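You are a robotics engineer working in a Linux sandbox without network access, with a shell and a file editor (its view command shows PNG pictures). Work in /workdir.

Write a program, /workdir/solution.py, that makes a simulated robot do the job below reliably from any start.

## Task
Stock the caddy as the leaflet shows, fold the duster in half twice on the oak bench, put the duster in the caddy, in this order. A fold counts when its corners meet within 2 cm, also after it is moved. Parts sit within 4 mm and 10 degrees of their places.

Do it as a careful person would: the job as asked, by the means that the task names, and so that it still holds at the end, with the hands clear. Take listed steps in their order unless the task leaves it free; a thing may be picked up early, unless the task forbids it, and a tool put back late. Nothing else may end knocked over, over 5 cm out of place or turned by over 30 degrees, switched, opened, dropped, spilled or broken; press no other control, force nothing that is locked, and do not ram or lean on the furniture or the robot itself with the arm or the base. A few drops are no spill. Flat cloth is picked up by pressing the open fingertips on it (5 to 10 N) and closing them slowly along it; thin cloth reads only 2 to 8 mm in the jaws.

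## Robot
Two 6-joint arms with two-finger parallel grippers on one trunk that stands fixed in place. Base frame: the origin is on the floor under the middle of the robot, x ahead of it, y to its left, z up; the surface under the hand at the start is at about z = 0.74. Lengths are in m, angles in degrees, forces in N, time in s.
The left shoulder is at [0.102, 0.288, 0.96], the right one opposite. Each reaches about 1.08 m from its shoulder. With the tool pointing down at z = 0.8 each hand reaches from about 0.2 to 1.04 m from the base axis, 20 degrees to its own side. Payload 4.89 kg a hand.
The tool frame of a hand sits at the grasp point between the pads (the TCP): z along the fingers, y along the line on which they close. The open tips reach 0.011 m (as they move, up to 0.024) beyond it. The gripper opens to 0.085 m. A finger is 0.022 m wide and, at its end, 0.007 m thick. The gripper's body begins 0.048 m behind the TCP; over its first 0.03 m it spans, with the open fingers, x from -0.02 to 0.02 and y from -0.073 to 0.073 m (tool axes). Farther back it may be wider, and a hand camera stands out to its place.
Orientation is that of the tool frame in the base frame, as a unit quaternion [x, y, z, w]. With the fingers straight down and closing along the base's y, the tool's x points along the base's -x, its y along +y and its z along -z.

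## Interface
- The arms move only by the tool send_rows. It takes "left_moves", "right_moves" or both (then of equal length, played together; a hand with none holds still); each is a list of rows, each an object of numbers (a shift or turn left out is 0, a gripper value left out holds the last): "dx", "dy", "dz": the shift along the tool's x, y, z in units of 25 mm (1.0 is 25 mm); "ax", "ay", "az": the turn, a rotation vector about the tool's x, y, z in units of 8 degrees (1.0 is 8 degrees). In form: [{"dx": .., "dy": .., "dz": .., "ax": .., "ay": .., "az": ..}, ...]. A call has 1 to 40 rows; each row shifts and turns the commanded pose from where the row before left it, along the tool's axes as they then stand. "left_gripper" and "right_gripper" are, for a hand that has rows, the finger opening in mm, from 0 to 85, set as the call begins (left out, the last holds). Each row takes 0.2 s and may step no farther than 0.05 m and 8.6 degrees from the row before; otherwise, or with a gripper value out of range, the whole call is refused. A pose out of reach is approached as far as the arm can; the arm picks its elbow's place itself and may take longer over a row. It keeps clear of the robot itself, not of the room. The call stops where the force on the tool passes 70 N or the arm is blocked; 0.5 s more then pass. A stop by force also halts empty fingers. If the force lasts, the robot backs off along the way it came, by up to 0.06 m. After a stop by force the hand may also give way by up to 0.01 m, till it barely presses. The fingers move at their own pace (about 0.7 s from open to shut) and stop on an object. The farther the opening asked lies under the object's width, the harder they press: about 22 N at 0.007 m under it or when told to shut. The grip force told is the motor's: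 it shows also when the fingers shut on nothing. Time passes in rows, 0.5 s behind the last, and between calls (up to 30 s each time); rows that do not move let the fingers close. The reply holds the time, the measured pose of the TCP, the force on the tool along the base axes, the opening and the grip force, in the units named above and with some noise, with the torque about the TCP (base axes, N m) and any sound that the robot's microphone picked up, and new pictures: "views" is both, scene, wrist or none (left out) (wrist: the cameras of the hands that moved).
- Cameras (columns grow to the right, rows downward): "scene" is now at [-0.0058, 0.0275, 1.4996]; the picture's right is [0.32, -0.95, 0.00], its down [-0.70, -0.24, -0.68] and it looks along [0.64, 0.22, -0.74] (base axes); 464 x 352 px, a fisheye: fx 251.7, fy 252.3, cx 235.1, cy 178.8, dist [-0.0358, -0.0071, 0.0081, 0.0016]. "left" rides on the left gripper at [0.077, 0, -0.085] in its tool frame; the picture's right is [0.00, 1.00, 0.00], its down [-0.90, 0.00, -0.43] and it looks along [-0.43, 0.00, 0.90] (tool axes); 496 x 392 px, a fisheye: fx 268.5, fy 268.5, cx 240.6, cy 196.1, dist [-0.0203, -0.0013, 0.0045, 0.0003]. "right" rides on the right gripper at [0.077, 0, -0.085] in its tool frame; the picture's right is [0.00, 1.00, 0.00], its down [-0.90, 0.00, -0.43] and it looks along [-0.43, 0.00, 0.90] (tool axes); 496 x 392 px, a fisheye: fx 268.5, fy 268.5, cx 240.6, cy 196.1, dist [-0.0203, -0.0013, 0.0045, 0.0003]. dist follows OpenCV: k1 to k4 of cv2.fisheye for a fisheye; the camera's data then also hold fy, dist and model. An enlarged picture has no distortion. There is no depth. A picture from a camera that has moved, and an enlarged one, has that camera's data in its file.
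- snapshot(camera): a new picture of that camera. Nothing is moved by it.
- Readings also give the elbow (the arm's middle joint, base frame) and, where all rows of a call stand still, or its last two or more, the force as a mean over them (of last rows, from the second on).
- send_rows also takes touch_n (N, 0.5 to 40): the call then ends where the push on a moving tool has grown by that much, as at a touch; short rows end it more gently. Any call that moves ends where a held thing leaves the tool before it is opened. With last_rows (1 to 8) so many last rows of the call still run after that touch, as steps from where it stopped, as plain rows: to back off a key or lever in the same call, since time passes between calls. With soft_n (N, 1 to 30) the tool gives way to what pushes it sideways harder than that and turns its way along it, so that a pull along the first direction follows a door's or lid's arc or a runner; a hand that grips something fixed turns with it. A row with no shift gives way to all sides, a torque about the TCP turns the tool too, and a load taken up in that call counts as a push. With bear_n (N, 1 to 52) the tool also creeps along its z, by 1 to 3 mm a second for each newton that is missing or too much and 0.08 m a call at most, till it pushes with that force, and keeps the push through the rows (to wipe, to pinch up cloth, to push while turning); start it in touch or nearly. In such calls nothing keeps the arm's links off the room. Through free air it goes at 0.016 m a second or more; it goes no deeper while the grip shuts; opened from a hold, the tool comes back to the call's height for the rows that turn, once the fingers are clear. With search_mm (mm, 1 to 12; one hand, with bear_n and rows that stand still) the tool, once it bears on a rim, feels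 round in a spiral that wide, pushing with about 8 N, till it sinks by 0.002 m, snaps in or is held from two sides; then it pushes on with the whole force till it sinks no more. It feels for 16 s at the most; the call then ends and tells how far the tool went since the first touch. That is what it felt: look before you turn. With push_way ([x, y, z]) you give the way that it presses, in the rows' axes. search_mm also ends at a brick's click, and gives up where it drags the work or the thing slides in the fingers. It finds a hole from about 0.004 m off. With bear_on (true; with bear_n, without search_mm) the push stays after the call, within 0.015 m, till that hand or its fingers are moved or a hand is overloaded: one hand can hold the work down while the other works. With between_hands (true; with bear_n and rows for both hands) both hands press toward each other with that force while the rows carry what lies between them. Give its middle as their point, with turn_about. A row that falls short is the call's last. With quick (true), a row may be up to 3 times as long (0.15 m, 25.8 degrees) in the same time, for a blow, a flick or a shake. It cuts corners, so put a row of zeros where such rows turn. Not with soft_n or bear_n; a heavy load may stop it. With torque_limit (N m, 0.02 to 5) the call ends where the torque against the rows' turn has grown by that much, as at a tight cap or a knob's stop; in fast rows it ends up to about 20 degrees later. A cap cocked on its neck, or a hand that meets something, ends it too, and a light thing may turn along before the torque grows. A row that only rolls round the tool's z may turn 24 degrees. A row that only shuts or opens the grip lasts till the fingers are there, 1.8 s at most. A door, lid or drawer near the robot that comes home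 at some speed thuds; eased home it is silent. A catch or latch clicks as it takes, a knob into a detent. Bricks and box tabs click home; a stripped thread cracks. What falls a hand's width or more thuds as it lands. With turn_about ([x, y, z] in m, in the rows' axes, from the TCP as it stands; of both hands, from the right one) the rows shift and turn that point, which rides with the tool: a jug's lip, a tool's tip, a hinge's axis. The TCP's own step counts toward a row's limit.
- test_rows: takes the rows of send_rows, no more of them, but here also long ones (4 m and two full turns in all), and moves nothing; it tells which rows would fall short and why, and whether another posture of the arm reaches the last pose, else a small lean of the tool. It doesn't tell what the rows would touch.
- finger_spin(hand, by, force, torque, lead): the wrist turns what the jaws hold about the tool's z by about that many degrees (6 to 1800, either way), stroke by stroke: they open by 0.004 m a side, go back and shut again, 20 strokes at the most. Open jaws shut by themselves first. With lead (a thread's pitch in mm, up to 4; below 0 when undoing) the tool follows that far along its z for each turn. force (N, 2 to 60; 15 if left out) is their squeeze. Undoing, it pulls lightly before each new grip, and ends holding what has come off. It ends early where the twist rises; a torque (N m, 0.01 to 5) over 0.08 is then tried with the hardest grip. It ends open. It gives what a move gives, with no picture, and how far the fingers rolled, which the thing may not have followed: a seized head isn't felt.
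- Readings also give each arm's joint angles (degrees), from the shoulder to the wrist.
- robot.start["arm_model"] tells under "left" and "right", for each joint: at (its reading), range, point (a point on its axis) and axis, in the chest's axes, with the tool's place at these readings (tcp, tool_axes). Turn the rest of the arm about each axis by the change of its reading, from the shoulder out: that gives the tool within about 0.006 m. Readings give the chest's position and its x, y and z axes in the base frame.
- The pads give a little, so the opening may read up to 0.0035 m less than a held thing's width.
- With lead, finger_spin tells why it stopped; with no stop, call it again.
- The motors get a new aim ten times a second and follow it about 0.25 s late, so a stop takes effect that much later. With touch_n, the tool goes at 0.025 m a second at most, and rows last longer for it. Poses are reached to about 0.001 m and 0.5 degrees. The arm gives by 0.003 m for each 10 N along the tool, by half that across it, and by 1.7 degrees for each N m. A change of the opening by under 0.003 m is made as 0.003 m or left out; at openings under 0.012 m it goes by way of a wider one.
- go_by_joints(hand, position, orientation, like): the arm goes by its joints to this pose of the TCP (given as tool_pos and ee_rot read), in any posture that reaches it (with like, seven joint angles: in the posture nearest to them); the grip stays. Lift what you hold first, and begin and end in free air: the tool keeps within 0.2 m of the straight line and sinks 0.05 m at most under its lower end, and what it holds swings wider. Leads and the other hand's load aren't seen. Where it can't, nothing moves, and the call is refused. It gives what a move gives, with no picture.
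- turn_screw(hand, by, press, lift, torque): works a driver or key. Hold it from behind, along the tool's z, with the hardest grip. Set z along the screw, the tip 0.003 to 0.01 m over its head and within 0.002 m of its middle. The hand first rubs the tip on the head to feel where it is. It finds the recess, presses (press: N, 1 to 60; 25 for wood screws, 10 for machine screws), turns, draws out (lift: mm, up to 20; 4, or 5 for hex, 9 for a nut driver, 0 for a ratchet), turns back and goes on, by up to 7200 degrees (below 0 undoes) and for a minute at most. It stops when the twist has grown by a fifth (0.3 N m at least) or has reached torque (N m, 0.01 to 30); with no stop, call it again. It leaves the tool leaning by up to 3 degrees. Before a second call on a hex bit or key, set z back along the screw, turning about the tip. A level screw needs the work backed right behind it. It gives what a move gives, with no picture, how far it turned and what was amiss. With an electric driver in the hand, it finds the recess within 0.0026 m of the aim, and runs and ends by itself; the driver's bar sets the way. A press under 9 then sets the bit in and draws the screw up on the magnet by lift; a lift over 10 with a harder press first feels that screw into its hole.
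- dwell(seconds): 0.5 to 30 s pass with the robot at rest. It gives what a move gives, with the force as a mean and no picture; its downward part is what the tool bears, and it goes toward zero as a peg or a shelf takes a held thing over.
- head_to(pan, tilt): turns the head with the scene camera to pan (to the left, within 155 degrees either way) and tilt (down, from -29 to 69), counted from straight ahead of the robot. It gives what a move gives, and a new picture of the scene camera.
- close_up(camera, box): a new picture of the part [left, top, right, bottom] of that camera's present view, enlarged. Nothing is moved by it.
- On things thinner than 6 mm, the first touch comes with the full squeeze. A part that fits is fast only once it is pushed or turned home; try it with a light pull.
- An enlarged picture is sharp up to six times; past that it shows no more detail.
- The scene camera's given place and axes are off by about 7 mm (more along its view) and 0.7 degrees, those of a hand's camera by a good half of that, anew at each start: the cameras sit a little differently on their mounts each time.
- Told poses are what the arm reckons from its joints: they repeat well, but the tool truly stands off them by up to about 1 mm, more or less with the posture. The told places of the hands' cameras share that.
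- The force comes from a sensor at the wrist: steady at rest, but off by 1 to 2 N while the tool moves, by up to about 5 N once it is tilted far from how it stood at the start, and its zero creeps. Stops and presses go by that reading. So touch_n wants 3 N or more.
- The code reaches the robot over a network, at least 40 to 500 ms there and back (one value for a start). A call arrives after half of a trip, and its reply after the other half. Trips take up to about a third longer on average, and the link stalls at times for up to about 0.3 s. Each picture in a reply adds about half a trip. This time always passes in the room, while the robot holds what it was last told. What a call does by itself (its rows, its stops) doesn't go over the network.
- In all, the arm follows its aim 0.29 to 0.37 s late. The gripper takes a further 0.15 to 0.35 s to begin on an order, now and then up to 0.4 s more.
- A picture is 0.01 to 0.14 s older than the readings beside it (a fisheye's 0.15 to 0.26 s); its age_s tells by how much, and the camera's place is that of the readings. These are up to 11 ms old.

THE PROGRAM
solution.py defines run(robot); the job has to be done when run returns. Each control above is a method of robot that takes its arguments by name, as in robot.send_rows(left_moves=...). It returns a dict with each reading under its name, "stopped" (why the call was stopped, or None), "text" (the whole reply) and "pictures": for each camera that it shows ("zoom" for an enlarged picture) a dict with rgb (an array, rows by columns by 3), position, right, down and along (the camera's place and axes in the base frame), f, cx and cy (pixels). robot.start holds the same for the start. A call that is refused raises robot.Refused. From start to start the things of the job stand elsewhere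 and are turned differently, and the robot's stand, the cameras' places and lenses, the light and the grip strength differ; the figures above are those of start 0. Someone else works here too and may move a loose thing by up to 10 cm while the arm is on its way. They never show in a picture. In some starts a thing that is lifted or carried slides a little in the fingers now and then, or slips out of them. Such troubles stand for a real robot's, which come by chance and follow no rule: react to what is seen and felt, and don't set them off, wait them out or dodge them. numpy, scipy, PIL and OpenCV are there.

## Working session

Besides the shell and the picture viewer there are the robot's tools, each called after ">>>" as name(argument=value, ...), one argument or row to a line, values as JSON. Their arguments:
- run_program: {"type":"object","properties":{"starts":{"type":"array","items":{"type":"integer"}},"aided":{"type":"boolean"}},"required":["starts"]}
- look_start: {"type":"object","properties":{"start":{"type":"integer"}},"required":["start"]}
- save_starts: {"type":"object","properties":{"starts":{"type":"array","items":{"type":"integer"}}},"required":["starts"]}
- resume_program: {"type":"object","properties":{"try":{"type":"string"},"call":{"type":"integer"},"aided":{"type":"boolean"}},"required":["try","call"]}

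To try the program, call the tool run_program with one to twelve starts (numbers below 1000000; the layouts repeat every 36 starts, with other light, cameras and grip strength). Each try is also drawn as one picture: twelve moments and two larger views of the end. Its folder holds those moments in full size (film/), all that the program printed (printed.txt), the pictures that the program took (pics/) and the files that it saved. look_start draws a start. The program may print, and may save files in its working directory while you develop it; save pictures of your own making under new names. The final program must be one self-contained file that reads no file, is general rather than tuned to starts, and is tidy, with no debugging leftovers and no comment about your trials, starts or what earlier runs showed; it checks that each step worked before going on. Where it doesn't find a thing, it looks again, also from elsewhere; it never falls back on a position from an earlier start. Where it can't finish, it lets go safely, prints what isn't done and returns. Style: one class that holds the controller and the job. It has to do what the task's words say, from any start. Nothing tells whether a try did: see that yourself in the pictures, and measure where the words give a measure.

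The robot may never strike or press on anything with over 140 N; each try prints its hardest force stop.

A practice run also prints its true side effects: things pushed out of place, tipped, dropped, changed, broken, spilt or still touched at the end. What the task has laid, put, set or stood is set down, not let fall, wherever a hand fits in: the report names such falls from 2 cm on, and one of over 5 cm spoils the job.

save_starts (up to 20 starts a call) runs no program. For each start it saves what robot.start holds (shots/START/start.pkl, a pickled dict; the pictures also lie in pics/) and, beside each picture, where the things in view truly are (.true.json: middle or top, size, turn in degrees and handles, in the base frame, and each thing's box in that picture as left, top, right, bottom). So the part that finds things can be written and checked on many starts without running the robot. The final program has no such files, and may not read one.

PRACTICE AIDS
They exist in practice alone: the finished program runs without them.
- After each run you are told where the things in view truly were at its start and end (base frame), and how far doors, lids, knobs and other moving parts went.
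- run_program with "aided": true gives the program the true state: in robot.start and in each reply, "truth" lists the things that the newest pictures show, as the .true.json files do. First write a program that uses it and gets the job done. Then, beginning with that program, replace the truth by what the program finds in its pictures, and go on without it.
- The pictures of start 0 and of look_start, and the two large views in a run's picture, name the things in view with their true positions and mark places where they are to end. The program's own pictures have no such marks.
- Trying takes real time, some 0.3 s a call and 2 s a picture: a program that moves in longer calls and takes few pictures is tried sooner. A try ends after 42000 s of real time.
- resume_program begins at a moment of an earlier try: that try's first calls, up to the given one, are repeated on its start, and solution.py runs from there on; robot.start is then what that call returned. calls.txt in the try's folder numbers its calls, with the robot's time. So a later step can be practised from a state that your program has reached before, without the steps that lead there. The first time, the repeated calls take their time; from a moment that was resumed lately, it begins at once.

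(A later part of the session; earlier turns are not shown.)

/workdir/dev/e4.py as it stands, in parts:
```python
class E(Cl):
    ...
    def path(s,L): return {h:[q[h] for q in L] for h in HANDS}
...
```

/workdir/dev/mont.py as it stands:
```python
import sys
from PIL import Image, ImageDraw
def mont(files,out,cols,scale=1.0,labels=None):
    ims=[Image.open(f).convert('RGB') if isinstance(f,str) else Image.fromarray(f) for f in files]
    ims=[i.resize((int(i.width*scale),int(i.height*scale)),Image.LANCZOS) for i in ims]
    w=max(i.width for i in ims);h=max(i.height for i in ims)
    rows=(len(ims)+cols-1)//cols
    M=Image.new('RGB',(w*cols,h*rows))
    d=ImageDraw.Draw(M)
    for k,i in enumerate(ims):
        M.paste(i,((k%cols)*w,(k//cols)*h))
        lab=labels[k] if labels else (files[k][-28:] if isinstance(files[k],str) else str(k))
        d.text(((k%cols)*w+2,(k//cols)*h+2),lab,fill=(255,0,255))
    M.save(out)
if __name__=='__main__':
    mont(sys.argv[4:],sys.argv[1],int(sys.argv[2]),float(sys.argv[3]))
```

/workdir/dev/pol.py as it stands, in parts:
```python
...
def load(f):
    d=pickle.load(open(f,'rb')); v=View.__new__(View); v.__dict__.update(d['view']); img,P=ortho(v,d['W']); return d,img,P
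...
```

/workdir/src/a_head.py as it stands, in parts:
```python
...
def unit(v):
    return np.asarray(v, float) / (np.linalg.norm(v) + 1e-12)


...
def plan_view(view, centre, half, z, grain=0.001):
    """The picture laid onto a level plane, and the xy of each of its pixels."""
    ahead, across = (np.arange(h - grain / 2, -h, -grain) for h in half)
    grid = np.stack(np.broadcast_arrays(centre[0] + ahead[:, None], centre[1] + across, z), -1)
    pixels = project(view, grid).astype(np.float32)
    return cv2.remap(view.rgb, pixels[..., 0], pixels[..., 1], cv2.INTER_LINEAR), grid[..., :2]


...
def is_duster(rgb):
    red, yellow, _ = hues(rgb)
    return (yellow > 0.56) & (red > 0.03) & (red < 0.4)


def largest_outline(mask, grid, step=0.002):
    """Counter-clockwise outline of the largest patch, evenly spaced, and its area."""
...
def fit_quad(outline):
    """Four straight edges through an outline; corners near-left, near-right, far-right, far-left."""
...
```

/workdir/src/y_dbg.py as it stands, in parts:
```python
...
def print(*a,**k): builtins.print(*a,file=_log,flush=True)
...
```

>>> run_program(
  starts=[0,1,4,5,7,11,19,20,21,23,30,33],
  aided=true,
)

```text
start 0: the program ran to its end; ended at 224 s after 92 calls; force stops 0; side effects: none; picture: runs/022_start0/film.png
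truly, at the start (base frame, m): stubby brush middle [0.499, 0.344, 0.786], turned -158.0 degrees; air puffer middle [0.643, 0.434, 0.795], turned 141.0 degrees; cleaner bottle middle [0.582, 0.459, 0.785], turned 41.0 degrees; swab tube middle [0.435, 0.467, 0.783], turned -29.0 degrees; duster middle [0.638, 0.136, 0.759], its own corners [[0.581, 0.111, 0.741], [0.549, 0.187, 0.741], [0.624, 0.12, 0.776], [0.659, 0.075, 0.741]], 21% lying open; oak bench top [0.678, 0.08, 0.74], turned -90.0 degrees; caddy top [0.521, -0.225, 0.746], turned -90.0 degrees; cleaning job board middle [0.548, 0.415, 0.744], turned -90.0 degrees; caddy middle [0.548, -0.225, 0.755], turned -90.0 degrees; leaflet middle [0.846, 0.062, 0.873], turned -99.0 degrees
truly, at the end (base frame, m): stubby brush middle [0.499, 0.344, 0.786], turned -158.0 degrees; air puffer middle [0.643, 0.434, 0.795], turned 141.0 degrees; cleaner bottle middle [0.582, 0.459, 0.785], turned 41.0 degrees; swab tube middle [0.435, 0.467, 0.783], turned -29.0 degrees; duster middle [0.53, -0.201, 0.757], its own corners [[0.547, -0.078, 0.741], [0.446, -0.181, 0.747], [0.423, -0.172, 0.747], [0.543, -0.079, 0.741]], 30% lying open; oak bench top [0.678, 0.08, 0.74], turned -90.0 degrees; caddy top [0.521, -0.225, 0.746], turned -90.0 degrees; caddy middle [0.548, -0.225, 0.755], turned -90.0 degrees; cleaning job board middle [0.548, 0.415, 0.744], turned -90.0 degrees; leaflet middle [0.846, 0.062, 0.873], turned -99.0 degrees

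start 1: the program ran to its end; ended at 229 s after 90 calls; force stops 0; side effects: none; picture: runs/022_start1/film.png
truly, at the start (base frame, m): stubby brush middle [0.679, 0.364, 0.786], turned -134.0 degrees; air puffer middle [0.487, 0.298, 0.795], turned -100.0 degrees; cleaner bottle middle [0.474, 0.385, 0.785], turned 51.0 degrees; swab tube middle [0.609, 0.349, 0.783], turned -93.0 degrees; duster middle [0.688, 0.004, 0.761], its own corners [[0.632, -0.032, 0.741], [0.588, 0.054, 0.741], [0.728, -0.046, 0.779], [0.7, -0.05, 0.745]], 21% lying open; oak bench top [0.728, -0.02, 0.74], turned -90.0 degrees; caddy top [0.571, -0.325, 0.746], turned -90.0 degrees; caddy middle [0.598, -0.325, 0.755], turned -90.0 degrees; cleaning job board middle [0.59, 0.312, 0.744], turned -91.0 degrees; leaflet middle [0.874, 0.042, 0.873], turned -96.0 degrees
truly, at the end (base frame, m): stubby brush middle [0.679, 0.364, 0.786], turned -134.0 degrees; air puffer middle [0.487, 0.298, 0.795], turned -100.0 degrees; cleaner bottle middle [0.474, 0.385, 0.785], turned 51.0 degrees; swab tube middle [0.609, 0.349, 0.783], turned -93.0 degrees; duster middle [0.57, -0.345, 0.755], its own corners [[0.496, -0.272, 0.747], [0.519, -0.284, 0.747], [0.49, -0.27, 0.749], [0.496, -0.269, 0.749]], 25% lying open; oak bench top [0.728, -0.02, 0.74], turned -90.0 degrees; caddy top [0.571, -0.325, 0.746], turned -90.0 degrees; caddy middle [0.598, -0.325, 0.755], turned -90.0 degrees; cleaning job board middle [0.59, 0.312, 0.744], turned -91.0 degrees; leaflet middle [0.874, 0.042, 0.873], turned -96.0 degrees

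start 4: the program ran to its end; ended at 240 s after 92 calls; force stops 0; side effects: none; picture: runs/022_start4/film.png
truly, at the start (base frame, m): stubby brush middle [0.639, 0.45, 0.786], turned -144.0 degrees; air puffer middle [0.513, 0.48, 0.795], turned -8.0 degrees; cleaner bottle middle [0.668, 0.387, 0.785], turned 97.0 degrees; swab tube middle [0.597, 0.461, 0.783], turned 119.0 degrees; duster middle [0.718, 0.129, 0.762], its own corners [[0.663, 0.102, 0.741], [0.637, 0.184, 0.741], [0.799, 0.139, 0.741], [0.748, 0.027, 0.741]], 22% lying open; oak bench top [0.778, 0.13, 0.74], turned -90.0 degrees; caddy top [0.621, -0.175, 0.746], turned -90.0 degrees; cleaning job board middle [0.623, 0.431, 0.744], turned -103.0 degrees; caddy middle [0.648, -0.175, 0.755], turned -90.0 degrees
truly, at the end (base frame, m): stubby brush middle [0.639, 0.45, 0.786], turned -144.0 degrees; air puffer middle [0.513, 0.48, 0.795], turned -8.0 degrees; cleaner bottle middle [0.668, 0.387, 0.785], turned 97.0 degrees; swab tube middle [0.597, 0.461, 0.783], turned 119.0 degrees; duster middle [0.639, -0.197, 0.754], its own corners [[0.566, -0.104, 0.748], [0.579, -0.125, 0.747], [0.556, -0.14, 0.756], [0.556, -0.142, 0.747]], 26% lying open; oak bench top [0.778, 0.13, 0.74], turned -90.0 degrees; caddy top [0.621, -0.175, 0.746], turned -90.0 degrees; caddy middle [0.648, -0.175, 0.755], turned -90.0 degrees; cleaning job board middle [0.623, 0.431, 0.744], turned -103.0 degrees

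start 5: the program ran to its end; ended at 257 s after 92 calls; force stops 0; side effects: none; picture: runs/022_start5/film.png
truly, at the start (base frame, m): stubby brush middle [0.577, 0.311, 0.786], turned -43.0 degrees; air puffer middle [0.426, 0.362, 0.795], turned 84.0 degrees; cleaner bottle middle [0.454, 0.432, 0.785], turned 13.0 degrees; swab tube middle [0.665, 0.39, 0.783], turned 20.0 degrees; duster middle [0.619, 0.037, 0.759], its own corners [[0.56, -0.011, 0.741], [0.527, 0.083, 0.741], [0.69, 0.0, 0.741], [0.666, -0.058, 0.741]], 22% lying open; oak bench top [0.678, 0.03, 0.74], turned -90.0 degrees; caddy top [0.521, -0.275, 0.746], turned -90.0 degrees; cleaning job board middle [0.548, 0.365, 0.744], turned -90.0 degrees; caddy middle [0.548, -0.275, 0.755], turned -90.0 degrees; leaflet middle [0.851, 0.035, 0.873], turned -96.0 degrees
truly, at the end (base frame, m): stubby brush middle [0.577, 0.311, 0.786], turned -43.0 degrees; air puffer middle [0.426, 0.362, 0.795], turned 84.0 degrees; cleaner bottle middle [0.454, 0.432, 0.785], turned 13.0 degrees; swab tube middle [0.665, 0.39, 0.783], turned 20.0 degrees; duster middle [0.519, -0.282, 0.753], its own corners [[0.446, -0.204, 0.747], [0.453, -0.224, 0.747], [0.434, -0.211, 0.748], [0.448, -0.201, 0.747]], 26% lying open; oak bench top [0.678, 0.03, 0.74], turned -90.0 degrees; caddy top [0.521, -0.275, 0.746], turned -90.0 degrees; caddy middle [0.548, -0.275, 0.755], turned -90.0 degrees; cleaning job board middle [0.548, 0.365, 0.744], turned -90.0 degrees; leaflet middle [0.851, 0.035, 0.873], turned -96.0 degrees

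start 7: the program ran to its end; ended at 225 s after 92 calls; force stops 0; side effects: none; picture: runs/022_start7/film.png
truly, at the start (base frame, m): stubby brush middle [0.58, 0.335, 0.786], turned 75.0 degrees; air puffer middle [0.772, 0.321, 0.795], turned -52.0 degrees; cleaner bottle middle [0.665, 0.342, 0.785], turned -105.0 degrees; swab tube middle [0.535, 0.411, 0.783], turned -122.0 degrees; duster middle [0.701, 0.088, 0.759], its own corners [[0.617, 0.042, 0.743], [0.614, 0.15, 0.741], [0.683, 0.078, 0.789], [0.701, -0.017, 0.741]], 22% lying open; oak bench top [0.778, 0.03, 0.74], turned -90.0 degrees; caddy top [0.621, -0.275, 0.746], turned -90.0 degrees; cleaning job board middle [0.648, 0.365, 0.744], turned -90.0 degrees; caddy middle [0.648, -0.275, 0.755], turned -90.0 degrees
truly, at the end (base frame, m): stubby brush middle [0.58, 0.335, 0.786], turned 75.0 degrees; air puffer middle [0.772, 0.321, 0.795], turned -52.0 degrees; cleaner bottle middle [0.665, 0.342, 0.785], turned -105.0 degrees; swab tube middle [0.535, 0.411, 0.783], turned -122.0 degrees; duster middle [0.605, -0.294, 0.756], its own corners [[0.536, -0.213, 0.747], [0.56, -0.269, 0.747], [0.525, -0.226, 0.748], [0.539, -0.213, 0.748]], 24% lying open; oak bench top [0.778, 0.03, 0.74], turned -90.0 degrees; caddy top [0.621, -0.275, 0.746], turned -90.0 degrees; caddy middle [0.648, -0.275, 0.755], turned -90.0 degrees; cleaning job board middle [0.648, 0.365, 0.744], turned -90.0 degrees; leaflet middle [0.957, 0.008, 0.873], turned -89.0 degrees

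start 11: the program ran to its end; ended at 369 s after 145 calls; force stops 0; side effects: none; picture: runs/022_start11/film.png
truly, at the start (base frame, m): stubby brush middle [0.706, 0.239, 0.786], turned -49.0 degrees; air puffer middle [0.658, 0.329, 0.795], turned -95.0 degrees; cleaner bottle middle [0.574, 0.37, 0.785], turned -78.0 degrees; swab tube middle [0.623, 0.257, 0.783], turned -23.0 degrees; duster middle [0.633, -0.029, 0.761], its own corners [[0.58, -0.069, 0.741], [0.535, 0.012, 0.743], [0.632, -0.047, 0.795], [0.679, -0.14, 0.741]], 22% lying open; oak bench top [0.728, -0.02, 0.74], turned -90.0 degrees; caddy top [0.571, -0.325, 0.746], turned -90.0 degrees; cleaning job board middle [0.593, 0.312, 0.744], turned -90.0 degrees; caddy middle [0.598, -0.325, 0.755], turned -90.0 degrees; leaflet middle [0.864, -0.034, 0.873], turned -94.0 degrees
truly, at the end (base frame, m): stubby brush middle [0.706, 0.239, 0.786], turned -49.0 degrees; air puffer middle [0.658, 0.329, 0.795], turned -95.0 degrees; cleaner bottle middle [0.574, 0.37, 0.785], turned -78.0 degrees; swab tube middle [0.623, 0.257, 0.783], turned -23.0 degrees; duster middle [0.55, 0.0, 0.749], its own corners [[0.534, 0.081, 0.767], [0.548, 0.09, 0.75], [0.515, 0.071, 0.764], [0.584, -0.144, 0.775]], 37% lying open; oak bench top [0.728, -0.02, 0.74], turned -90.0 degrees; caddy top [0.571, -0.325, 0.746], turned -90.0 degrees; caddy middle [0.598, -0.325, 0.755], turned -90.0 degrees; leaflet middle [0.864, -0.034, 0.873], turned -94.0 degrees

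start 19: the program ran to its end; ended at 224 s after 92 calls; force stops 0; side effects: none; picture: runs/022_start19/film.png
truly, at the start (base frame, m): stubby brush middle [0.449, 0.42, 0.786], turned 143.0 degrees; air puffer middle [0.629, 0.445, 0.795], turned 53.0 degrees; cleaner bottle middle [0.52, 0.475, 0.785], turned 163.0 degrees; swab tube middle [0.573, 0.465, 0.783], turned -62.0 degrees; duster middle [0.647, 0.155, 0.759], its own corners [[0.586, 0.107, 0.741], [0.547, 0.196, 0.747], [0.656, 0.119, 0.786], [0.716, 0.085, 0.741]], 21% lying open; caddy top [0.521, -0.175, 0.746], turned -90.0 degrees; cleaning job board middle [0.539, 0.432, 0.744], turned -96.0 degrees; caddy middle [0.548, -0.175, 0.755], turned -90.0 degrees; leaflet middle [0.846, 0.233, 0.873], turned -81.0 degrees
truly, at the end (base frame, m): stubby brush middle [0.449, 0.42, 0.786], turned 143.0 degrees; air puffer middle [0.629, 0.445, 0.795], turned 53.0 degrees; cleaner bottle middle [0.52, 0.475, 0.785], turned 163.0 degrees; swab tube middle [0.573, 0.465, 0.783], turned -62.0 degrees; duster middle [0.52, -0.124, 0.757], its own corners [[0.423, -0.198, 0.749], [0.441, -0.204, 0.747], [0.579, 0.026, 0.748], [0.562, 0.036, 0.761]], 34% lying open; oak bench top [0.678, 0.13, 0.74], turned -90.0 degrees; caddy top [0.521, -0.175, 0.746], turned -90.0 degrees; caddy middle [0.548, -0.175, 0.755], turned -90.0 degrees; cleaning job board middle [0.539, 0.432, 0.744], turned -96.0 degrees

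start 20: the program ran to its end; ended at 267 s after 107 calls; force stops 0; side effects: none; picture: runs/022_start20/film.png
truly, at the start (base frame, m): stubby brush middle [0.635, 0.315, 0.786], turned -50.0 degrees; air puffer middle [0.575, 0.363, 0.795], turned 119.0 degrees; cleaner bottle middle [0.654, 0.38, 0.785], turned 6.0 degrees; swab tube middle [0.489, 0.259, 0.783], turned 29.0 degrees; duster middle [0.673, 0.027, 0.758], its own corners [[0.613, -0.005, 0.741], [0.573, 0.067, 0.741], [0.671, 0.001, 0.785], [0.709, -0.049, 0.741]], 20% lying open; oak bench top [0.728, -0.02, 0.74], turned -90.0 degrees; caddy top [0.571, -0.325, 0.746], turned -90.0 degrees; caddy middle [0.598, -0.325, 0.755], turned -90.0 degrees; leaflet middle [0.863, 0.055, 0.873], turned -85.0 degrees; cleaning job board middle [0.575, 0.306, 0.744], turned -86.0 degrees
truly, at the end (base frame, m): stubby brush middle [0.635, 0.315, 0.786], turned -50.0 degrees; air puffer middle [0.575, 0.363, 0.795], turned 119.0 degrees; cleaner bottle middle [0.654, 0.38, 0.785], turned 6.0 degrees; swab tube middle [0.489, 0.259, 0.783], turned 29.0 degrees; duster middle [0.575, -0.335, 0.75], its own corners [[0.503, -0.257, 0.747], [0.518, -0.277, 0.749], [0.503, -0.252, 0.747], [0.513, -0.254, 0.748]], 26% lying open; oak bench top [0.728, -0.02, 0.74], turned -90.0 degrees; caddy top [0.571, -0.325, 0.746], turned -90.0 degrees; caddy middle [0.598, -0.325, 0.755], turned -90.0 degrees; cleaning job board middle [0.575, 0.306, 0.744], turned -86.0 degrees

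start 21: the program ran to its end; ended at 367 s after 144 calls; force stops 0; side effects: none; picture: runs/022_start21/film.png
truly, at the start (base frame, m): stubby brush middle [0.66, 0.361, 0.786], turned 60.0 degrees; air puffer middle [0.579, 0.372, 0.795], turned 180.0 degrees; cleaner bottle middle [0.423, 0.393, 0.785], turned 11.0 degrees; swab tube middle [0.522, 0.349, 0.783], turned -94.0 degrees; duster middle [0.608, 0.079, 0.759], its own corners [[0.544, 0.026, 0.741], [0.499, 0.112, 0.741], [0.695, 0.07, 0.741], [0.625, -0.015, 0.742]], 25% lying open; oak bench top [0.678, 0.08, 0.74], turned -90.0 degrees; caddy top [0.521, -0.225, 0.746], turned -90.0 degrees; cleaning job board middle [0.54, 0.392, 0.744], turned -100.0 degrees; caddy middle [0.548, -0.225, 0.755], turned -90.0 degrees; leaflet middle [0.835, 0.139, 0.873], turned -101.0 degrees
truly, at the end (base frame, m): stubby brush middle [0.66, 0.361, 0.786], turned 60.0 degrees; air puffer middle [0.579, 0.372, 0.795], turned 180.0 degrees; cleaner bottle middle [0.423, 0.393, 0.785], turned 11.0 degrees; swab tube middle [0.522, 0.349, 0.783], turned -94.0 degrees; duster middle [0.55, 0.072, 0.755], its own corners [[0.515, 0.249, 0.751], [0.46, 0.086, 0.741], [0.492, -0.062, 0.741], [0.589, 0.105, 0.755]], 30% lying open; oak bench top [0.678, 0.08, 0.74], turned -90.0 degrees; caddy top [0.521, -0.225, 0.746], turned -90.0 degrees; caddy middle [0.548, -0.225, 0.755], turned -90.0 degrees; leaflet middle [0.835, 0.139, 0.873], turned -101.0 degrees

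start 23: the program ran to its end; ended at 243 s after 92 calls; force stops 0; side effects: none; picture: runs/022_start23/film.png
truly, at the start (base frame, m): stubby brush middle [0.675, 0.386, 0.786], turned -141.0 degrees; air puffer middle [0.568, 0.428, 0.795], turned 125.0 degrees; cleaner bottle middle [0.656, 0.435, 0.785], turned -86.0 degrees; swab tube middle [0.489, 0.286, 0.783], turned 144.0 degrees; duster middle [0.635, 0.096, 0.761], its own corners [[0.574, 0.032, 0.742], [0.548, 0.137, 0.747], [0.641, 0.07, 0.798], [0.634, 0.023, 0.741]], 20% lying open; oak bench top [0.678, 0.03, 0.74], turned -90.0 degrees; caddy top [0.521, -0.275, 0.746], turned -90.0 degrees; cleaning job board middle [0.566, 0.359, 0.744], turned -88.0 degrees; leaflet middle [0.846, 0.015, 0.873], turned -87.0 degrees; caddy middle [0.548, -0.275, 0.755], turned -90.0 degrees
truly, at the end (base frame, m): stubby brush middle [0.675, 0.386, 0.786], turned -141.0 degrees; air puffer middle [0.568, 0.428, 0.795], turned 125.0 degrees; cleaner bottle middle [0.656, 0.435, 0.785], turned -86.0 degrees; swab tube middle [0.489, 0.286, 0.783], turned 144.0 degrees; duster middle [0.523, -0.289, 0.751], its own corners [[0.454, -0.209, 0.747], [0.45, -0.229, 0.747], [0.444, -0.223, 0.752], [0.461, -0.203, 0.747]], 26% lying open; oak bench top [0.678, 0.03, 0.74], turned -90.0 degrees; caddy top [0.521, -0.275, 0.746], turned -90.0 degrees; caddy middle [0.548, -0.275, 0.755], turned -90.0 degrees; cleaning job board middle [0.566, 0.359, 0.744], turned -88.0 degrees; leaflet middle [0.846, 0.015, 0.873], turned -87.0 degrees

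start 30: the program ran to its end; ended at 314 s after 126 calls; force stops 0; side effects: none; picture: runs/022_start30/film.png
truly, at the start (base frame, m): stubby brush middle [0.428, 0.379, 0.786], turned -46.0 degrees; air puffer middle [0.624, 0.477, 0.795], turned 162.0 degrees; cleaner bottle middle [0.554, 0.369, 0.785], turned 150.0 degrees; swab tube middle [0.449, 0.488, 0.783], turned -84.0 degrees; duster middle [0.586, 0.073, 0.765], its own corners [[0.539, 0.035, 0.741], [0.49, 0.108, 0.743], [0.593, 0.055, 0.799], [0.655, -0.02, 0.747]], 20% lying open; oak bench top [0.678, 0.08, 0.74], turned -90.0 degrees; caddy top [0.521, -0.225, 0.746], turned -90.0 degrees; cleaning job board middle [0.548, 0.415, 0.744], turned -90.0 degrees; caddy middle [0.548, -0.225, 0.755], turned -90.0 degrees; leaflet middle [0.852, 0.146, 0.873], turned -90.0 degrees
truly, at the end (base frame, m): stubby brush middle [0.428, 0.379, 0.786], turned -46.0 degrees; air puffer middle [0.624, 0.477, 0.795], turned 162.0 degrees; cleaner bottle middle [0.554, 0.369, 0.785], turned 150.0 degrees; swab tube middle [0.449, 0.488, 0.783], turned -84.0 degrees; duster middle [0.523, -0.245, 0.751], its own corners [[0.451, -0.166, 0.747], [0.45, -0.19, 0.747], [0.438, -0.181, 0.753], [0.454, -0.162, 0.75]], 27% lying open; oak bench top [0.678, 0.08, 0.74], turned -90.0 degrees; caddy top [0.521, -0.225, 0.746], turned -90.0 degrees; caddy middle [0.548, -0.225, 0.755], turned -90.0 degrees; cleaning job board middle [0.548, 0.415, 0.744], turned -90.0 degrees

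start 33: the program ran to its end; ended at 278 s after 109 calls; force stops 0; side effects: none; picture: runs/022_start33/film.png
truly, at the start (base frame, m): stubby brush middle [0.589, 0.396, 0.786], turned 54.0 degrees; air puffer middle [0.441, 0.32, 0.795], turned -110.0 degrees; cleaner bottle middle [0.619, 0.285, 0.785], turned 160.0 degrees; swab tube middle [0.51, 0.387, 0.783], turned -91.0 degrees; duster middle [0.644, 0.099, 0.762], its own corners [[0.591, 0.085, 0.748], [0.562, 0.159, 0.741], [0.637, 0.084, 0.784], [0.677, 0.015, 0.741]], 20% lying open; oak bench top [0.678, 0.03, 0.74], turned -90.0 degrees; caddy top [0.521, -0.275, 0.746], turned -90.0 degrees; cleaning job board middle [0.547, 0.354, 0.744], turned -87.0 degrees; caddy middle [0.548, -0.275, 0.755], turned -90.0 degrees; leaflet middle [0.806, 0.028, 0.873], turned -92.0 degrees
truly, at the end (base frame, m): stubby brush middle [0.589, 0.396, 0.786], turned 54.0 degrees; air puffer middle [0.441, 0.32, 0.795], turned -110.0 degrees; cleaner bottle middle [0.619, 0.285, 0.785], turned 160.0 degrees; swab tube middle [0.51, 0.387, 0.783], turned -91.0 degrees; duster middle [0.526, -0.282, 0.751], its own corners [[0.455, -0.205, 0.747], [0.447, -0.229, 0.747], [0.451, -0.207, 0.748], [0.453, -0.203, 0.748]], 25% lying open; oak bench top [0.678, 0.03, 0.74], turned -90.0 degrees; caddy top [0.521, -0.275, 0.746], turned -90.0 degrees; caddy middle [0.548, -0.275, 0.755], turned -90.0 degrees; cleaning job board middle [0.547, 0.354, 0.744], turned -87.0 degrees; leaflet middle [0.806, 0.028, 0.873], turned -92.0 degrees
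```

```bash
cd /workdir; for n in 0 1 4 5 7 19 20 23 30 33; do echo "== $n"; grep -E "^(SURVEY|STOP|SHORT|TROUBLE)" runs/022_start$n/log.txt | grep -E "edges|STOP|SHORT" | tail -5| sed 's/SURVEY //; s/ real [0-9]*//; s/area 0.0/a/' | cut -c1-170; done; grep -h "^PINCH" runs/022_start1/log.txt; grep -h "^TEST" runs/022*/log.txt | cut -c1-60 | sort | uniq -c; python3 dev/mont.py /tmp/m.png 8 0.5 $(for n in 0 1 4 5 7 19 20 23 30 33; do ls runs/022_start$n/o*.png | tail -4; done)
```

```text
== 0
3 it a837 t 78 c 33 edges [314 299 298 252] stray 11 gaps [ 8 10  1  4] D [198 294 295 315 365 410] z [ 1 16  3  3]
4 it a988 t 120 c 50 edges [314 316 320 310] stray 7 gaps [5 2 5 3] D [299 299 309 315 426 439] z [16 15  1 16]
5 fold1 a519 t 160 c 64 edges [329 158 320 163] stray 7 gaps [ 5 10  2  1] D [  6  21 305 311 319 325] z [ 1 15  2  1]
6 fold2 a276 t 194 c 78 edges [172 155 165 177] stray 13 gaps [15  2  1  8] D [ 3 22 40 43 45 47] z [1 1 1 2]
7 well a288 t 224 c 92 edges [249 234 148 178] stray 28 gaps [14 80  1 28] D [  4  25 141 144 152 156] z [1 7 7 1]
== 1
3 it a710 t 80 c 33 edges [329 291 245 226] stray 54 gaps [45  8  6  0] D [132 279 280 305 307 388] z [ 1 14  3  1]
4 it a880 t 126 c 50 edges [314 283 309 282] stray 6 gaps [7 4 2 4] D [258 266 311 314 403 413] z [6 1 1 2]
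5 fold1 a486 t 167 c 64 edges [316 156 311 153] stray 10 gaps [8 6 2 1] D [  2   3 314 315 316 317] z [1 3 2 1]
6 fold2 a253 t 200 c 77 edges [160 156 160 161] stray 8 gaps [4 1 3 3] D [ 5  8  9 41 48 50] z [1 1 2 1]
7 well a246 t 228 c 90 edges [152 156 161 158] stray 6 gaps [3 2 3 4] D [ 4  6  7 26 28 32] z [7 7 9 9]
== 4
4 it a985 t 124 c 50 edges [317 316 311 315] stray 6 gaps [5 4 4 3] D [302 307 310 316 432 442] z [15  1  1 13]
5 fold1 a496 t 164 c 64 edges [319 156 316 157] stray 7 gaps [10  3  2  3] D [ 13  16 312 312 317 318] z [1 3 7 1]
SHORT c 74 {'right': [-0.0, -0.0, -0.006]}
6 fold2 a250 t 205 c 78 edges [176 121 158 182] stray 16 gaps [15  3 11 13] D [10 28 31 31 39 43] z [ 1  1 11  1]
7 well a246 t 240 c 92 edges [172 149 149 162] stray 7 gaps [10  7  7  4] D [ 9 25 29 29 38 39] z [ 8  7 16  7]
== 5
4 it a897 t 138 c 50 edges [317 286 312 286] stray 6 gaps [6 4 5 2] D [254 276 296 315 398 410] z [35  2  1 12]
SHORT c 60 {'left': [-0.003, -0.0, -0.007], 'right': [0.0, -0.001, -0.001]}
5 fold1 a513 t 182 c 64 edges [332 160 320 158] stray 9 gaps [10 10  1  5] D [ 12  15 304 315 316 327] z [1 2 1 1]
6 fold2 a261 t 221 c 78 edges [163 156 163 165] stray 5 gaps [5 1 6 4] D [12 18 22 22 27 31] z [ 1  8 10  4]
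7 well a258 t 257 c 92 edges [163 158 158 165] stray 7 gaps [8 2 2 7] D [ 4 14 17 21 23 24] z [7 7 8 7]
== 7
3 it a788 t 74 c 33 edges [325 312 260 233] stray 45 gaps [13 13  3  2] D [165 289 306 313 351 396] z [1 9 1 1]
4 it a915 t 117 c 50 edges [318 286 319 289] stray 12 gaps [ 4  1  5 12] D [270 284 297 312 403 417] z [ 5 13  1 25]
5 fold1 a513 t 157 c 64 edges [332 160 322 155] stray 12 gaps [14 11  2  4] D [ 21  23 298 313 315 329] z [ 1 13  1  1]
6 fold2 a229 t 193 c 78 edges [160 125 159 167] stray 9 gaps [13  4 11  7] D [ 2  9  9 71 71 71] z [1 7 3 1]
7 well a219 t 225 c 92 edges [146 147 146 155] stray 10 gaps [12  1  8  4] D [ 3 17 19 55 60 61] z [7 7 8 8]
== 19
4 it a858 t 120 c 50 edges [312 286 312 265] stray 7 gaps [ 2 10  3  1] D [247 250 303 305 382 403] z [ 2 16 14 27]
5 fold1 a500 t 160 c 64 edges [323 144 319 169] stray 14 gaps [15  6  3  7] D [ 40  41 282 303 318 339] z [ 2 17  2  1]
6 fold2 a260 t 194 c 78 edges [211 145 114 123] stray 44 gaps [14 38  3 23] D [ 54  63 115 166 175 198] z [9 1 2 1]
7 well a270 t 224 c 92 edges [131 127 247 114] stray 49 gaps [ 5 11 31  7] D [ 19  24 268 269 272 273] z [ 9  7  8 21]
== 20
4 it a894 t 123 c 50 edges [311 292 275 326] stray 11 gaps [ 8  7 12 11] D [234 281 306 312 363 431] z [ 1  8 14  1]
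5 it a833 t 165 c 67 edges [316 260 298 284] stray 19 gaps [5 6 1 3] D [235 246 307 315 385 400] z [17  1  1  3]
6 fold1 a494 t 205 c 81 edges [321 155 307 160] stray 7 gaps [8 8 3 2] D [  8   8 307 315 315 323] z [1 3 2 1]
7 fold2 a249 t 240 c 94 edges [157 156 158 159] stray 3 gaps [3 0 1 3] D [ 2  8  9 33 34 39] z [1 3 1 3]
8 well a248 t 267 c 107 edges [158 155 159 158] stray 3 gaps [4 1 1 1] D [ 5 10 10 24 25 29] z [7 9 7 8]
== 23
4 it a870 t 128 c 50 edges [313 280 306 282] stray 8 gaps [6 4 1 6] D [264 271 311 313 407 415] z [ 7  1  4 15]
5 fold1 a483 t 169 c 64 edges [309 156 312 155] stray 3 gaps [4 4 0 1] D [  5   8 312 313 313 314] z [1 2 6 1]
6 fold2 a252 t 209 c 78 edges [168 163 154 151] stray 13 gaps [15  8  5 11] D [14 29 32 40 50 53] z [1 1 3 6]
7 well a246 t 243 c 92 edges [170 150 148 162] stray 11 gaps [15  3  1  4] D [ 9 10 18 20 27 28] z [ 7  7 12  7]
== 30
5 it a853 t 163 c 67 edges [300 286 302 279] stray 13 gaps [2 4 3 1] D [279 280 286 306 399 414] z [ 1 30 34  2]
6 it a868 t 206 c 84 edges [310 284 307 280] stray 5 gaps [5 6 2 3] D [245 267 307 310 394 408] z [4 3 5 9]
7 fold1 a485 t 246 c 98 edges [312 155 310 157] stray 5 gaps [6 6 2 0] D [  3  10 306 308 315 317] z [1 4 6 4]
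8 fold2 a249 t 281 c 112 edges [164 154 155 158] stray 6 gaps [6 2 1 3] D [ 6  9 14 30 33 39] z [3 1 9 4]
9 well a248 t 313 c 126 edges [163 149 155 166] stray 16 gaps [19  1  3 10] D [ 6 16 21 24 25 28] z [ 7  7 13 10]
== 33
4 it a759 t 123 c 50 edges [320 264 268 255] stray 17 gaps [12 11  3  8] D [221 223 297 309 368 383] z [7 6 1 2]
5 it a893 t 167 c 67 edges [318 283 308 288] stray 7 gaps [5 5 3 2] D [265 268 306 315 408 410] z [19  1  4 13]
6 fold1 a511 t 208 c 81 edges [332 152 317 165] stray 17 gaps [21  8  1  2] D [ 22  35 291 311 315 334] z [1 3 2 1]
7 fold2 a257 t 245 c 95 edges [175 161 154 154] stray 8 gaps [4 9 1 3] D [ 4  5  5 33 36 37] z [1 1 4 1]
8 well a239 t 277 c 109 edges [156 154 154 154] stray 6 gaps [4 4 1 3] D [ 3  4  5 22 25 27] z [7 7 8 8]
PINCH c 10 {'left': (0.0032, -2)} ['left']
PINCH c 22 {'left': (0.0036, -102), 'right': (0.0104, 77)} ['left', 'right']
PINCH c 39 {'left': (0.0029, -108), 'right': (0.0108, 71)} ['left', 'right']
PINCH c 55 {'left': (0.0029, -87), 'right': (0.0029, 92)} ['left', 'right']
PINCH c 70 {'right': (0.0036, 0)} ['right']
     52 TEST every row is in reach
```

View /tmp/m.png

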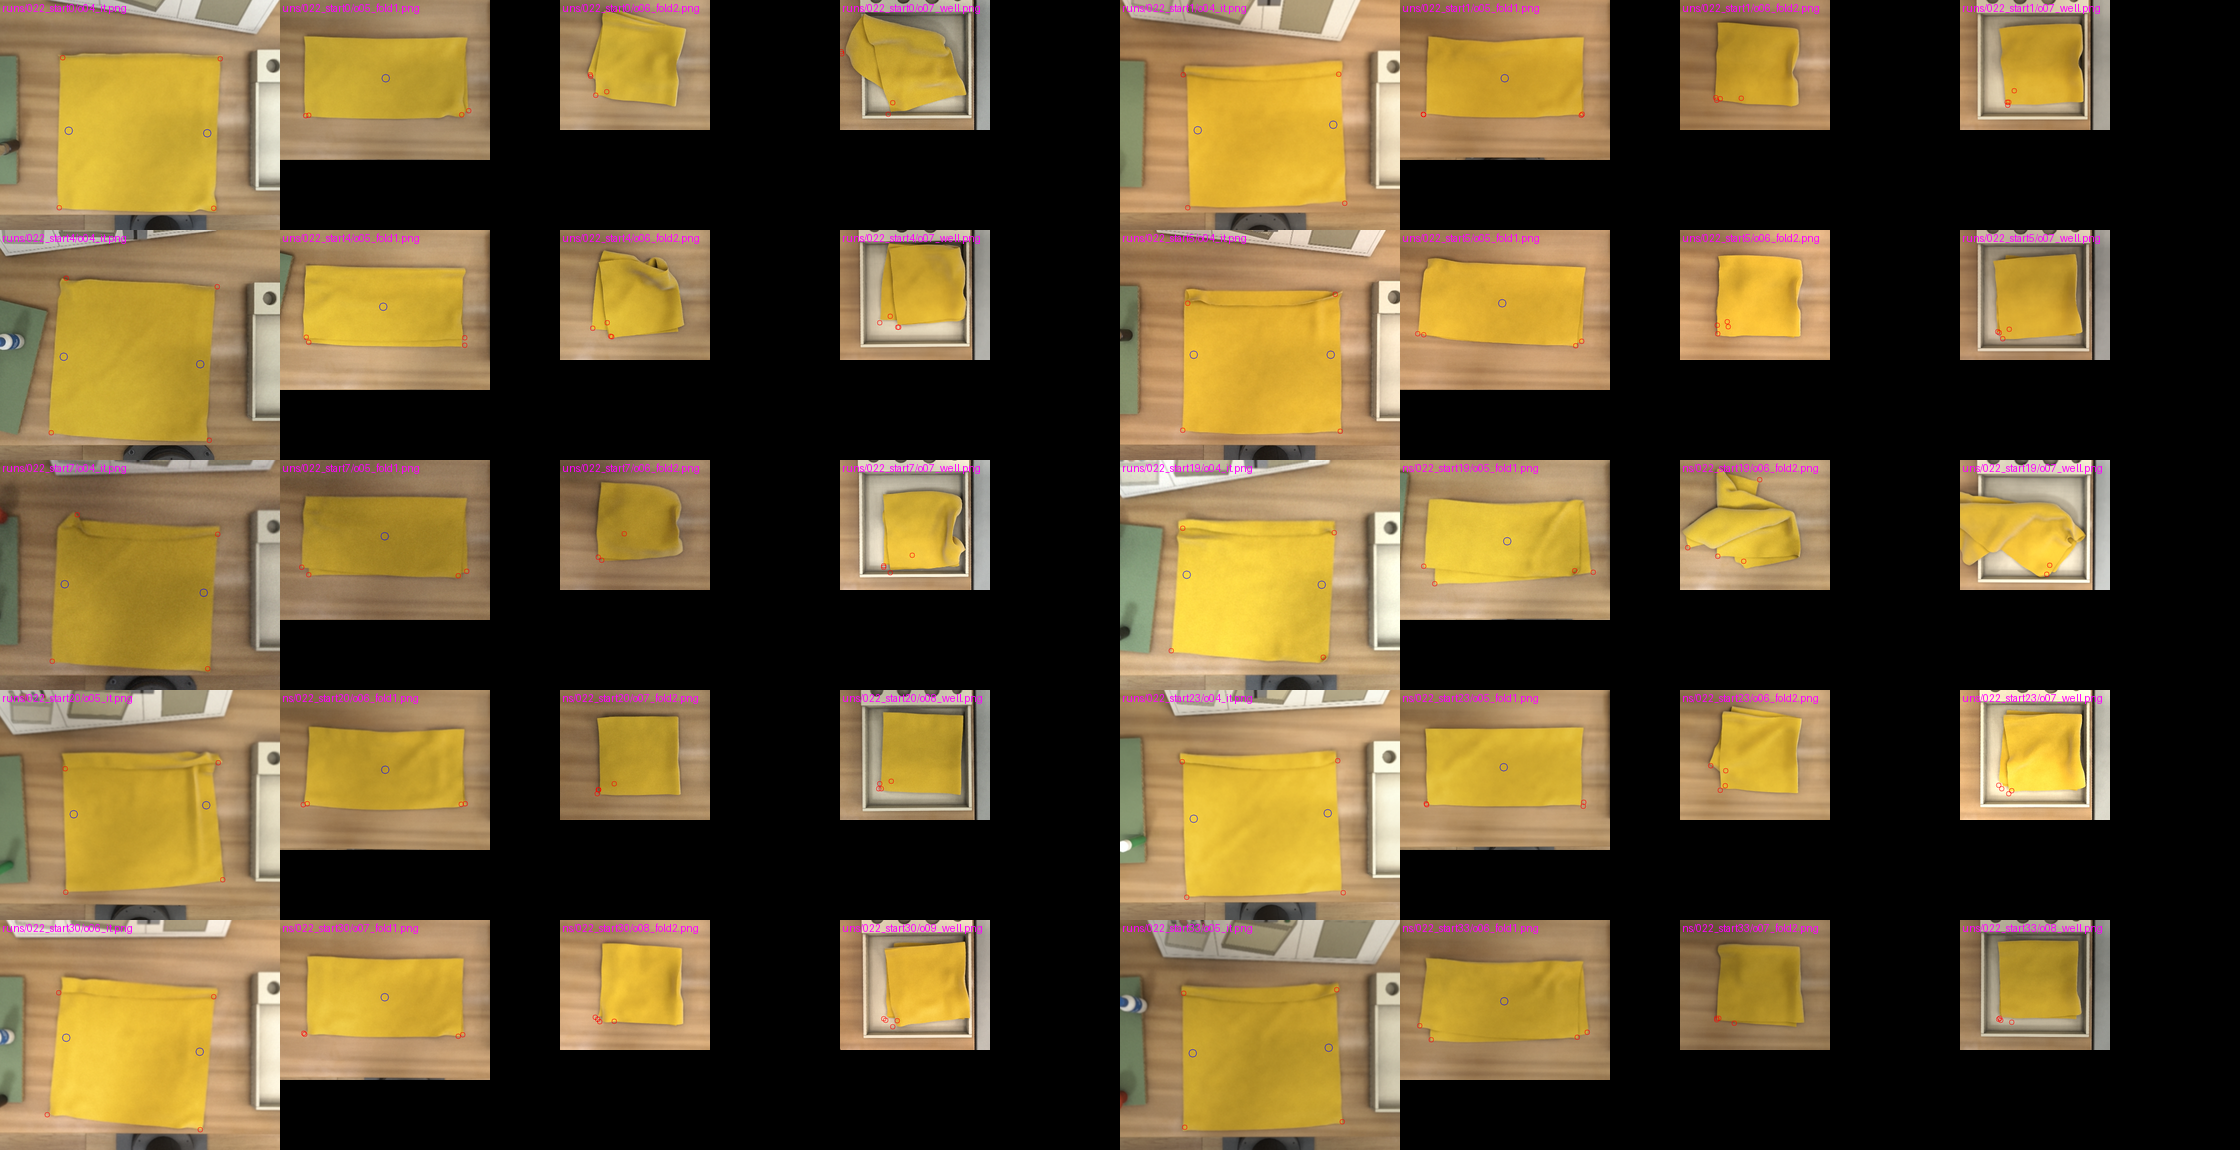

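```bash
cd /workdir
cat > /tmp/t.py <<'E'
import sys,pickle,os,glob
os.chdir('/tmp/mock'); sys.path.insert(0,'/workdir'); import solution as S, numpy as np, cv2
for n in (0,1,4,5,7,19,20,23,30,33):
    fs=sorted(glob.glob(f'/workdir/runs/022_start{n}/v*.pkl')); sh,st,pk,we=[pickle.load(open(f,'rb')) for f in fs[-4:]]
    img,g=S.plan_view(sh['view'],sh['c'],sh['half'],sh['z']); q=S.fit_quad(S.largest_outline(S.is_duster(img),g)[0]).corners
    C=sh['C'][:,:2]; idx=[int(np.argmin(np.hypot(*(C-p).T))) for p in q]; nl,nr,fr,fl=idx
    ul=S.unit(q[3]-q[0]); ur=S.unit(q[2]-q[1]); offl=(q[0]-C[nl])@ul; offr=(q[1]-C[nr])@ur
    sh_ang=np.degrees(np.arccos(S.unit(ul+ur)@S.unit(q[0]-q[1])))-90
    T=st['C']; P=pk['C']; Wl=we['C']; r=lambda v:np.round(np.array(v)*1000).astype(int).tolist()
    print(n,'vis-true near',r([offl,offr]),'shear %.1f'%sh_ang,'| top-bottom L',r(T[nl]-T[fl]),'R',r(T[nr]-T[fr]),'| packet',r((P[idx]-np.median(P,0))[:,:2]),'| well',r((Wl[idx]-np.median(Wl,0))[:,:2]))
E
python3 /tmp/t.py; grep -h -E "^PINCH" runs/022_start{0,1,4,5,7,19,20,23,30,33}/log.txt | awk '{print}' | grep -B1 "{'right': ([0-9.]*, -\?[0-9])}" | cut -c1-90 | grep -v "^--"; python3 dev/mont.py /tmp/m.png 9 0.39 runs/022_start11/o*.png runs/022_start21/o*.png
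```

```text
0 vis-true near [-4, -9] shear 0.5 | top-bottom L [-1, 6, 1] R [-8, 14, 14] | packet [[-23, -6], [-16, -27], [15, 5], [18, 6]] | well [[-72, -46], [-49, -55], [52, 48], [48, 46]]
1 vis-true near [-4, 0] shear 0.3 | top-bottom L [1, 1, 1] R [-2, 2, 2] | packet [[-4, 3], [1, -44], [-1, -3], [2, 5]] | well [[-6, 1], [23, -13], [0, -1], [0, 2]]
4 vis-true near [-5, -7] shear 0.5 | top-bottom L [11, 5, 6] R [16, 0, 2] | packet [[-9, -6], [19, 4], [8, 32], [-8, -4]] | well [[-5, -8], [18, 8], [5, 29], [-5, -9]]
5 vis-true near [-7, -5] shear -0.4 | top-bottom L [3, 12, 0] R [-9, 12, 1] | packet [[-16, 9], [9, -10], [-2, -12], [2, 10]] | well [[-13, -4], [6, -17], [-1, 4], [1, 6]]
7 vis-true near [-3, -7] shear -0.6 | top-bottom L [16, 14, 0] R [-9, 17, 12] | packet [[0, 4], [48, -48], [-6, -4], [0, 4]] | well [[-13, -7], [22, -50], [-2, 7], [1, 7]]
19 vis-true near [-4, -14] shear -1.2 | top-bottom L [34, 22, 1] R [3, 37, 15] | packet [[-9, 26], [-19, -26], [144, -58], [9, 86]] | well [[-79, -112], [-61, -118], [77, 112], [60, 122]]
20 vis-true near [-4, -7] shear 0.1 | top-bottom L [-2, 8, 1] R [-1, 8, 2] | packet [[-8, 3], [12, -32], [0, -1], [0, 1]] | well [[-5, 4], [10, -22], [-5, -2], [5, 2]]
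23 vis-true near [-2, 2] shear 0.0 | top-bottom L [-2, -1, 5] R [-8, 1, 1] | packet [[-24, 5], [-15, -5], [15, -6], [25, 24]] | well [[-8, -7], [-2, -13], [2, 7], [9, 13]]
30 vis-true near [-1, -3] shear -0.9 | top-bottom L [-2, -2, 2] R [-3, 9, 3] | packet [[-3, -2], [-2, -31], [2, 2], [6, 7]] | well [[-13, -8], [-1, -17], [1, 7], [4, 11]]
33 vis-true near [-11, -9] shear 0.7 | top-bottom L [27, 23, 1] R [-9, 20, 2] | packet [[2, 2], [-9, -33], [2, -2], [-2, 2]] | well [[-1, -1], [-5, -23], [3, 1], [1, 3]]
PINCH c 55 {'left': (0.0027, -91), 'right': (0.0024, 88)} ['left', 'right']
PINCH c 70 {'right': (0.0027, 0)} ['right']
PINCH c 55 {'left': (0.0029, -87), 'right': (0.0029, 92)} ['left', 'right']
PINCH c 70 {'right': (0.0036, 0)} ['right']
PINCH c 55 {'left': (0.0024, 86), 'right': (0.0101, 86)} ['left', 'right']
PINCH c 70 {'right': (0.0024, -1)} ['right']
PINCH c 55 {'left': (0.0031, -89), 'right': (0.0023, 90)} ['left', 'right']
PINCH c 70 {'right': (0.0035, -3)} ['right']
PINCH c 55 {'left': (0.0032, -93), 'right': (0.0024, 86)} ['left', 'right']
PINCH c 70 {'right': (0.0036, 0)} ['right']
PINCH c 55 {'left': (0.002, 85), 'right': (0.0027, 85)} ['left', 'right']
PINCH c 70 {'right': (0.0092, 1)} ['right']
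PINCH c 72 {'left': (0.0024, -85), 'right': (0.0028, 94)} ['left', 'right']
PINCH c 87 {'right': (0.0048, 0)} ['right']
PINCH c 55 {'left': (0.0024, -87), 'right': (0.0027, 92)} ['left', 'right']
PINCH c 70 {'right': (0.0032, 0)} ['right']
PINCH c 89 {'left': (0.0027, -96), 'right': (0.0024, 83)} ['left', 'right']
PINCH c 104 {'right': (0.0041, 0)} ['right']
PINCH c 72 {'left': (0.0029, -87), 'right': (0.0029, 92)} ['left', 'right']
PINCH c 87 {'right': (0.0036, 0)} ['right']
```

View /tmp/m.png

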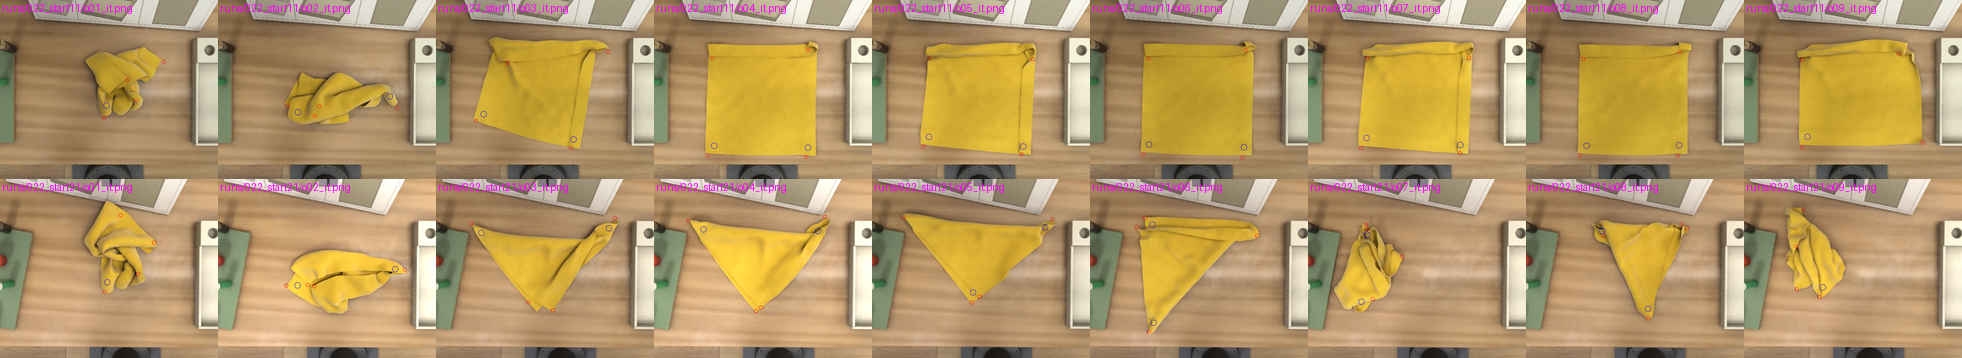

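```bash
cd /workdir
python3 - <<'E'
import json,sys,os,glob,pickle
os.chdir('/tmp/mock'); sys.path.insert(0,'/workdir'); import solution as S, numpy as np, cv2
from PIL import Image
sys.path.insert(0,'/workdir/dev'); from mont import mont
ims=[]
for f in ['/workdir/runs/020_start22/pics/199_zoom','/workdir/runs/020_start22/pics/201_zoom']:
    p=json.load(open(f+'.json')); print({k:p[k] for k in p if k not in('things',)})
print(json.load(open('/workdir/shots/22/pics/000_scene.true.json')).keys())
for t in json.load(open('/workdir/shots/22/pics/000_scene.true.json'))['things']: print({k:v for k,v in t.items() if k not in('box','own_corners')})
E
ls start0/pics; ls runs/003_start0/pics | head -30
```

```text
{'position': [0.5433, -0.3255, 1.2197], 'right': [-0.0082, 1.0, 0.0019], 'down': [0.9555, 0.0073, 0.2951], 'along': [0.2951, 0.0043, -0.9555], 'f': 322.8, 'cx': 240.0, 'cy': 408.1, 'age_s': 0.164}
{'position': [-0.0074, -0.0001, 1.4911], 'right': [-0.0003, -1.0, 0.0], 'down': [-0.8029, 0.0003, -0.5961], 'along': [0.5961, -0.0002, -0.8029], 'f': 1274.2, 'cx': -235.6, 'cy': 204.7, 'age_s': 0.25}
dict_keys(['time_s', 'things'])
{'name': 'stubby brush', 'centre': [0.493, 0.339, 0.786], 'size': [0.025, 0.025, 0.075], 'yaw': 45.0, 'tilt': 0, 'foot_top_z': [0.749, 0.824]}
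{'name': 'air puffer', 'centre': [0.668, 0.241, 0.795], 'size': [0.042, 0.04, 0.092], 'yaw': -75.0, 'tilt': 0, 'foot_top_z': [0.749, 0.841]}
{'name': 'cleaner bottle', 'centre': [0.543, 0.32, 0.785], 'size': [0.028, 0.028, 0.072], 'yaw': -101.0, 'tilt': 0, 'foot_top_z': [0.749, 0.821]}
{'name': 'swab tube', 'centre': [0.654, 0.387, 0.783], 'size': [0.019, 0.019, 0.068], 'yaw': -114.0, 'tilt': 0, 'foot_top_z': [0.749, 0.817]}
{'name': 'duster', 'centre': [0.606, -0.007, 0.757], 'corners': [[0.495, -0.005, 0.747], [0.655, -0.097, 0.754], [0.718, 0.04, 0.75], [0.618, 0.082, 0.75]], 'top_z': 0.802, 'lies_open': 0.25}
{'name': 'oak bench', 'top': [0.678, -0.02, 0.74], 'size': [0.842, 0.63], 'yaw': -90.0}
{'name': 'caddy', 'top': [0.521, -0.325, 0.746], 'size': [0.198, 0.196], 'yaw': -90.0}
{'name': 'cleaning job board', 'centre': [0.548, 0.315, 0.744], 'size': [0.15, 0.25, 0.009], 'yaw': -90.0, 'tilt': 0, 'foot_top_z': [0.74, 0.749]}
{'name': 'caddy', 'centre': [0.548, -0.325, 0.755], 'size': [0.212, 0.264, 0.03], 'yaw': -90.0, 'tilt': 0, 'foot_top_z': [0.74, 0.77]}
{'name': 'leaflet', 'centre': [0.863, 0.05, 0.873], 'size': [0.42, 0.193, 0.265], 'yaw': -95.0, 'tilt': 0, 'foot_top_z': [0.74, 1.005]}
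000_left.json
000_left.png
000_right.json
000_right.png
000_scene.json
000_scene.png
000_left.json
000_left.png
000_right.json
000_right.png
000_scene.json
000_scene.png
002_scene.json
002_scene.png
003_zoom.json
003_zoom.png
004_zoom.json
004_zoom.png
005_zoom.json
005_zoom.png
006_zoom.json
006_zoom.png
007_zoom.json
007_zoom.png
```

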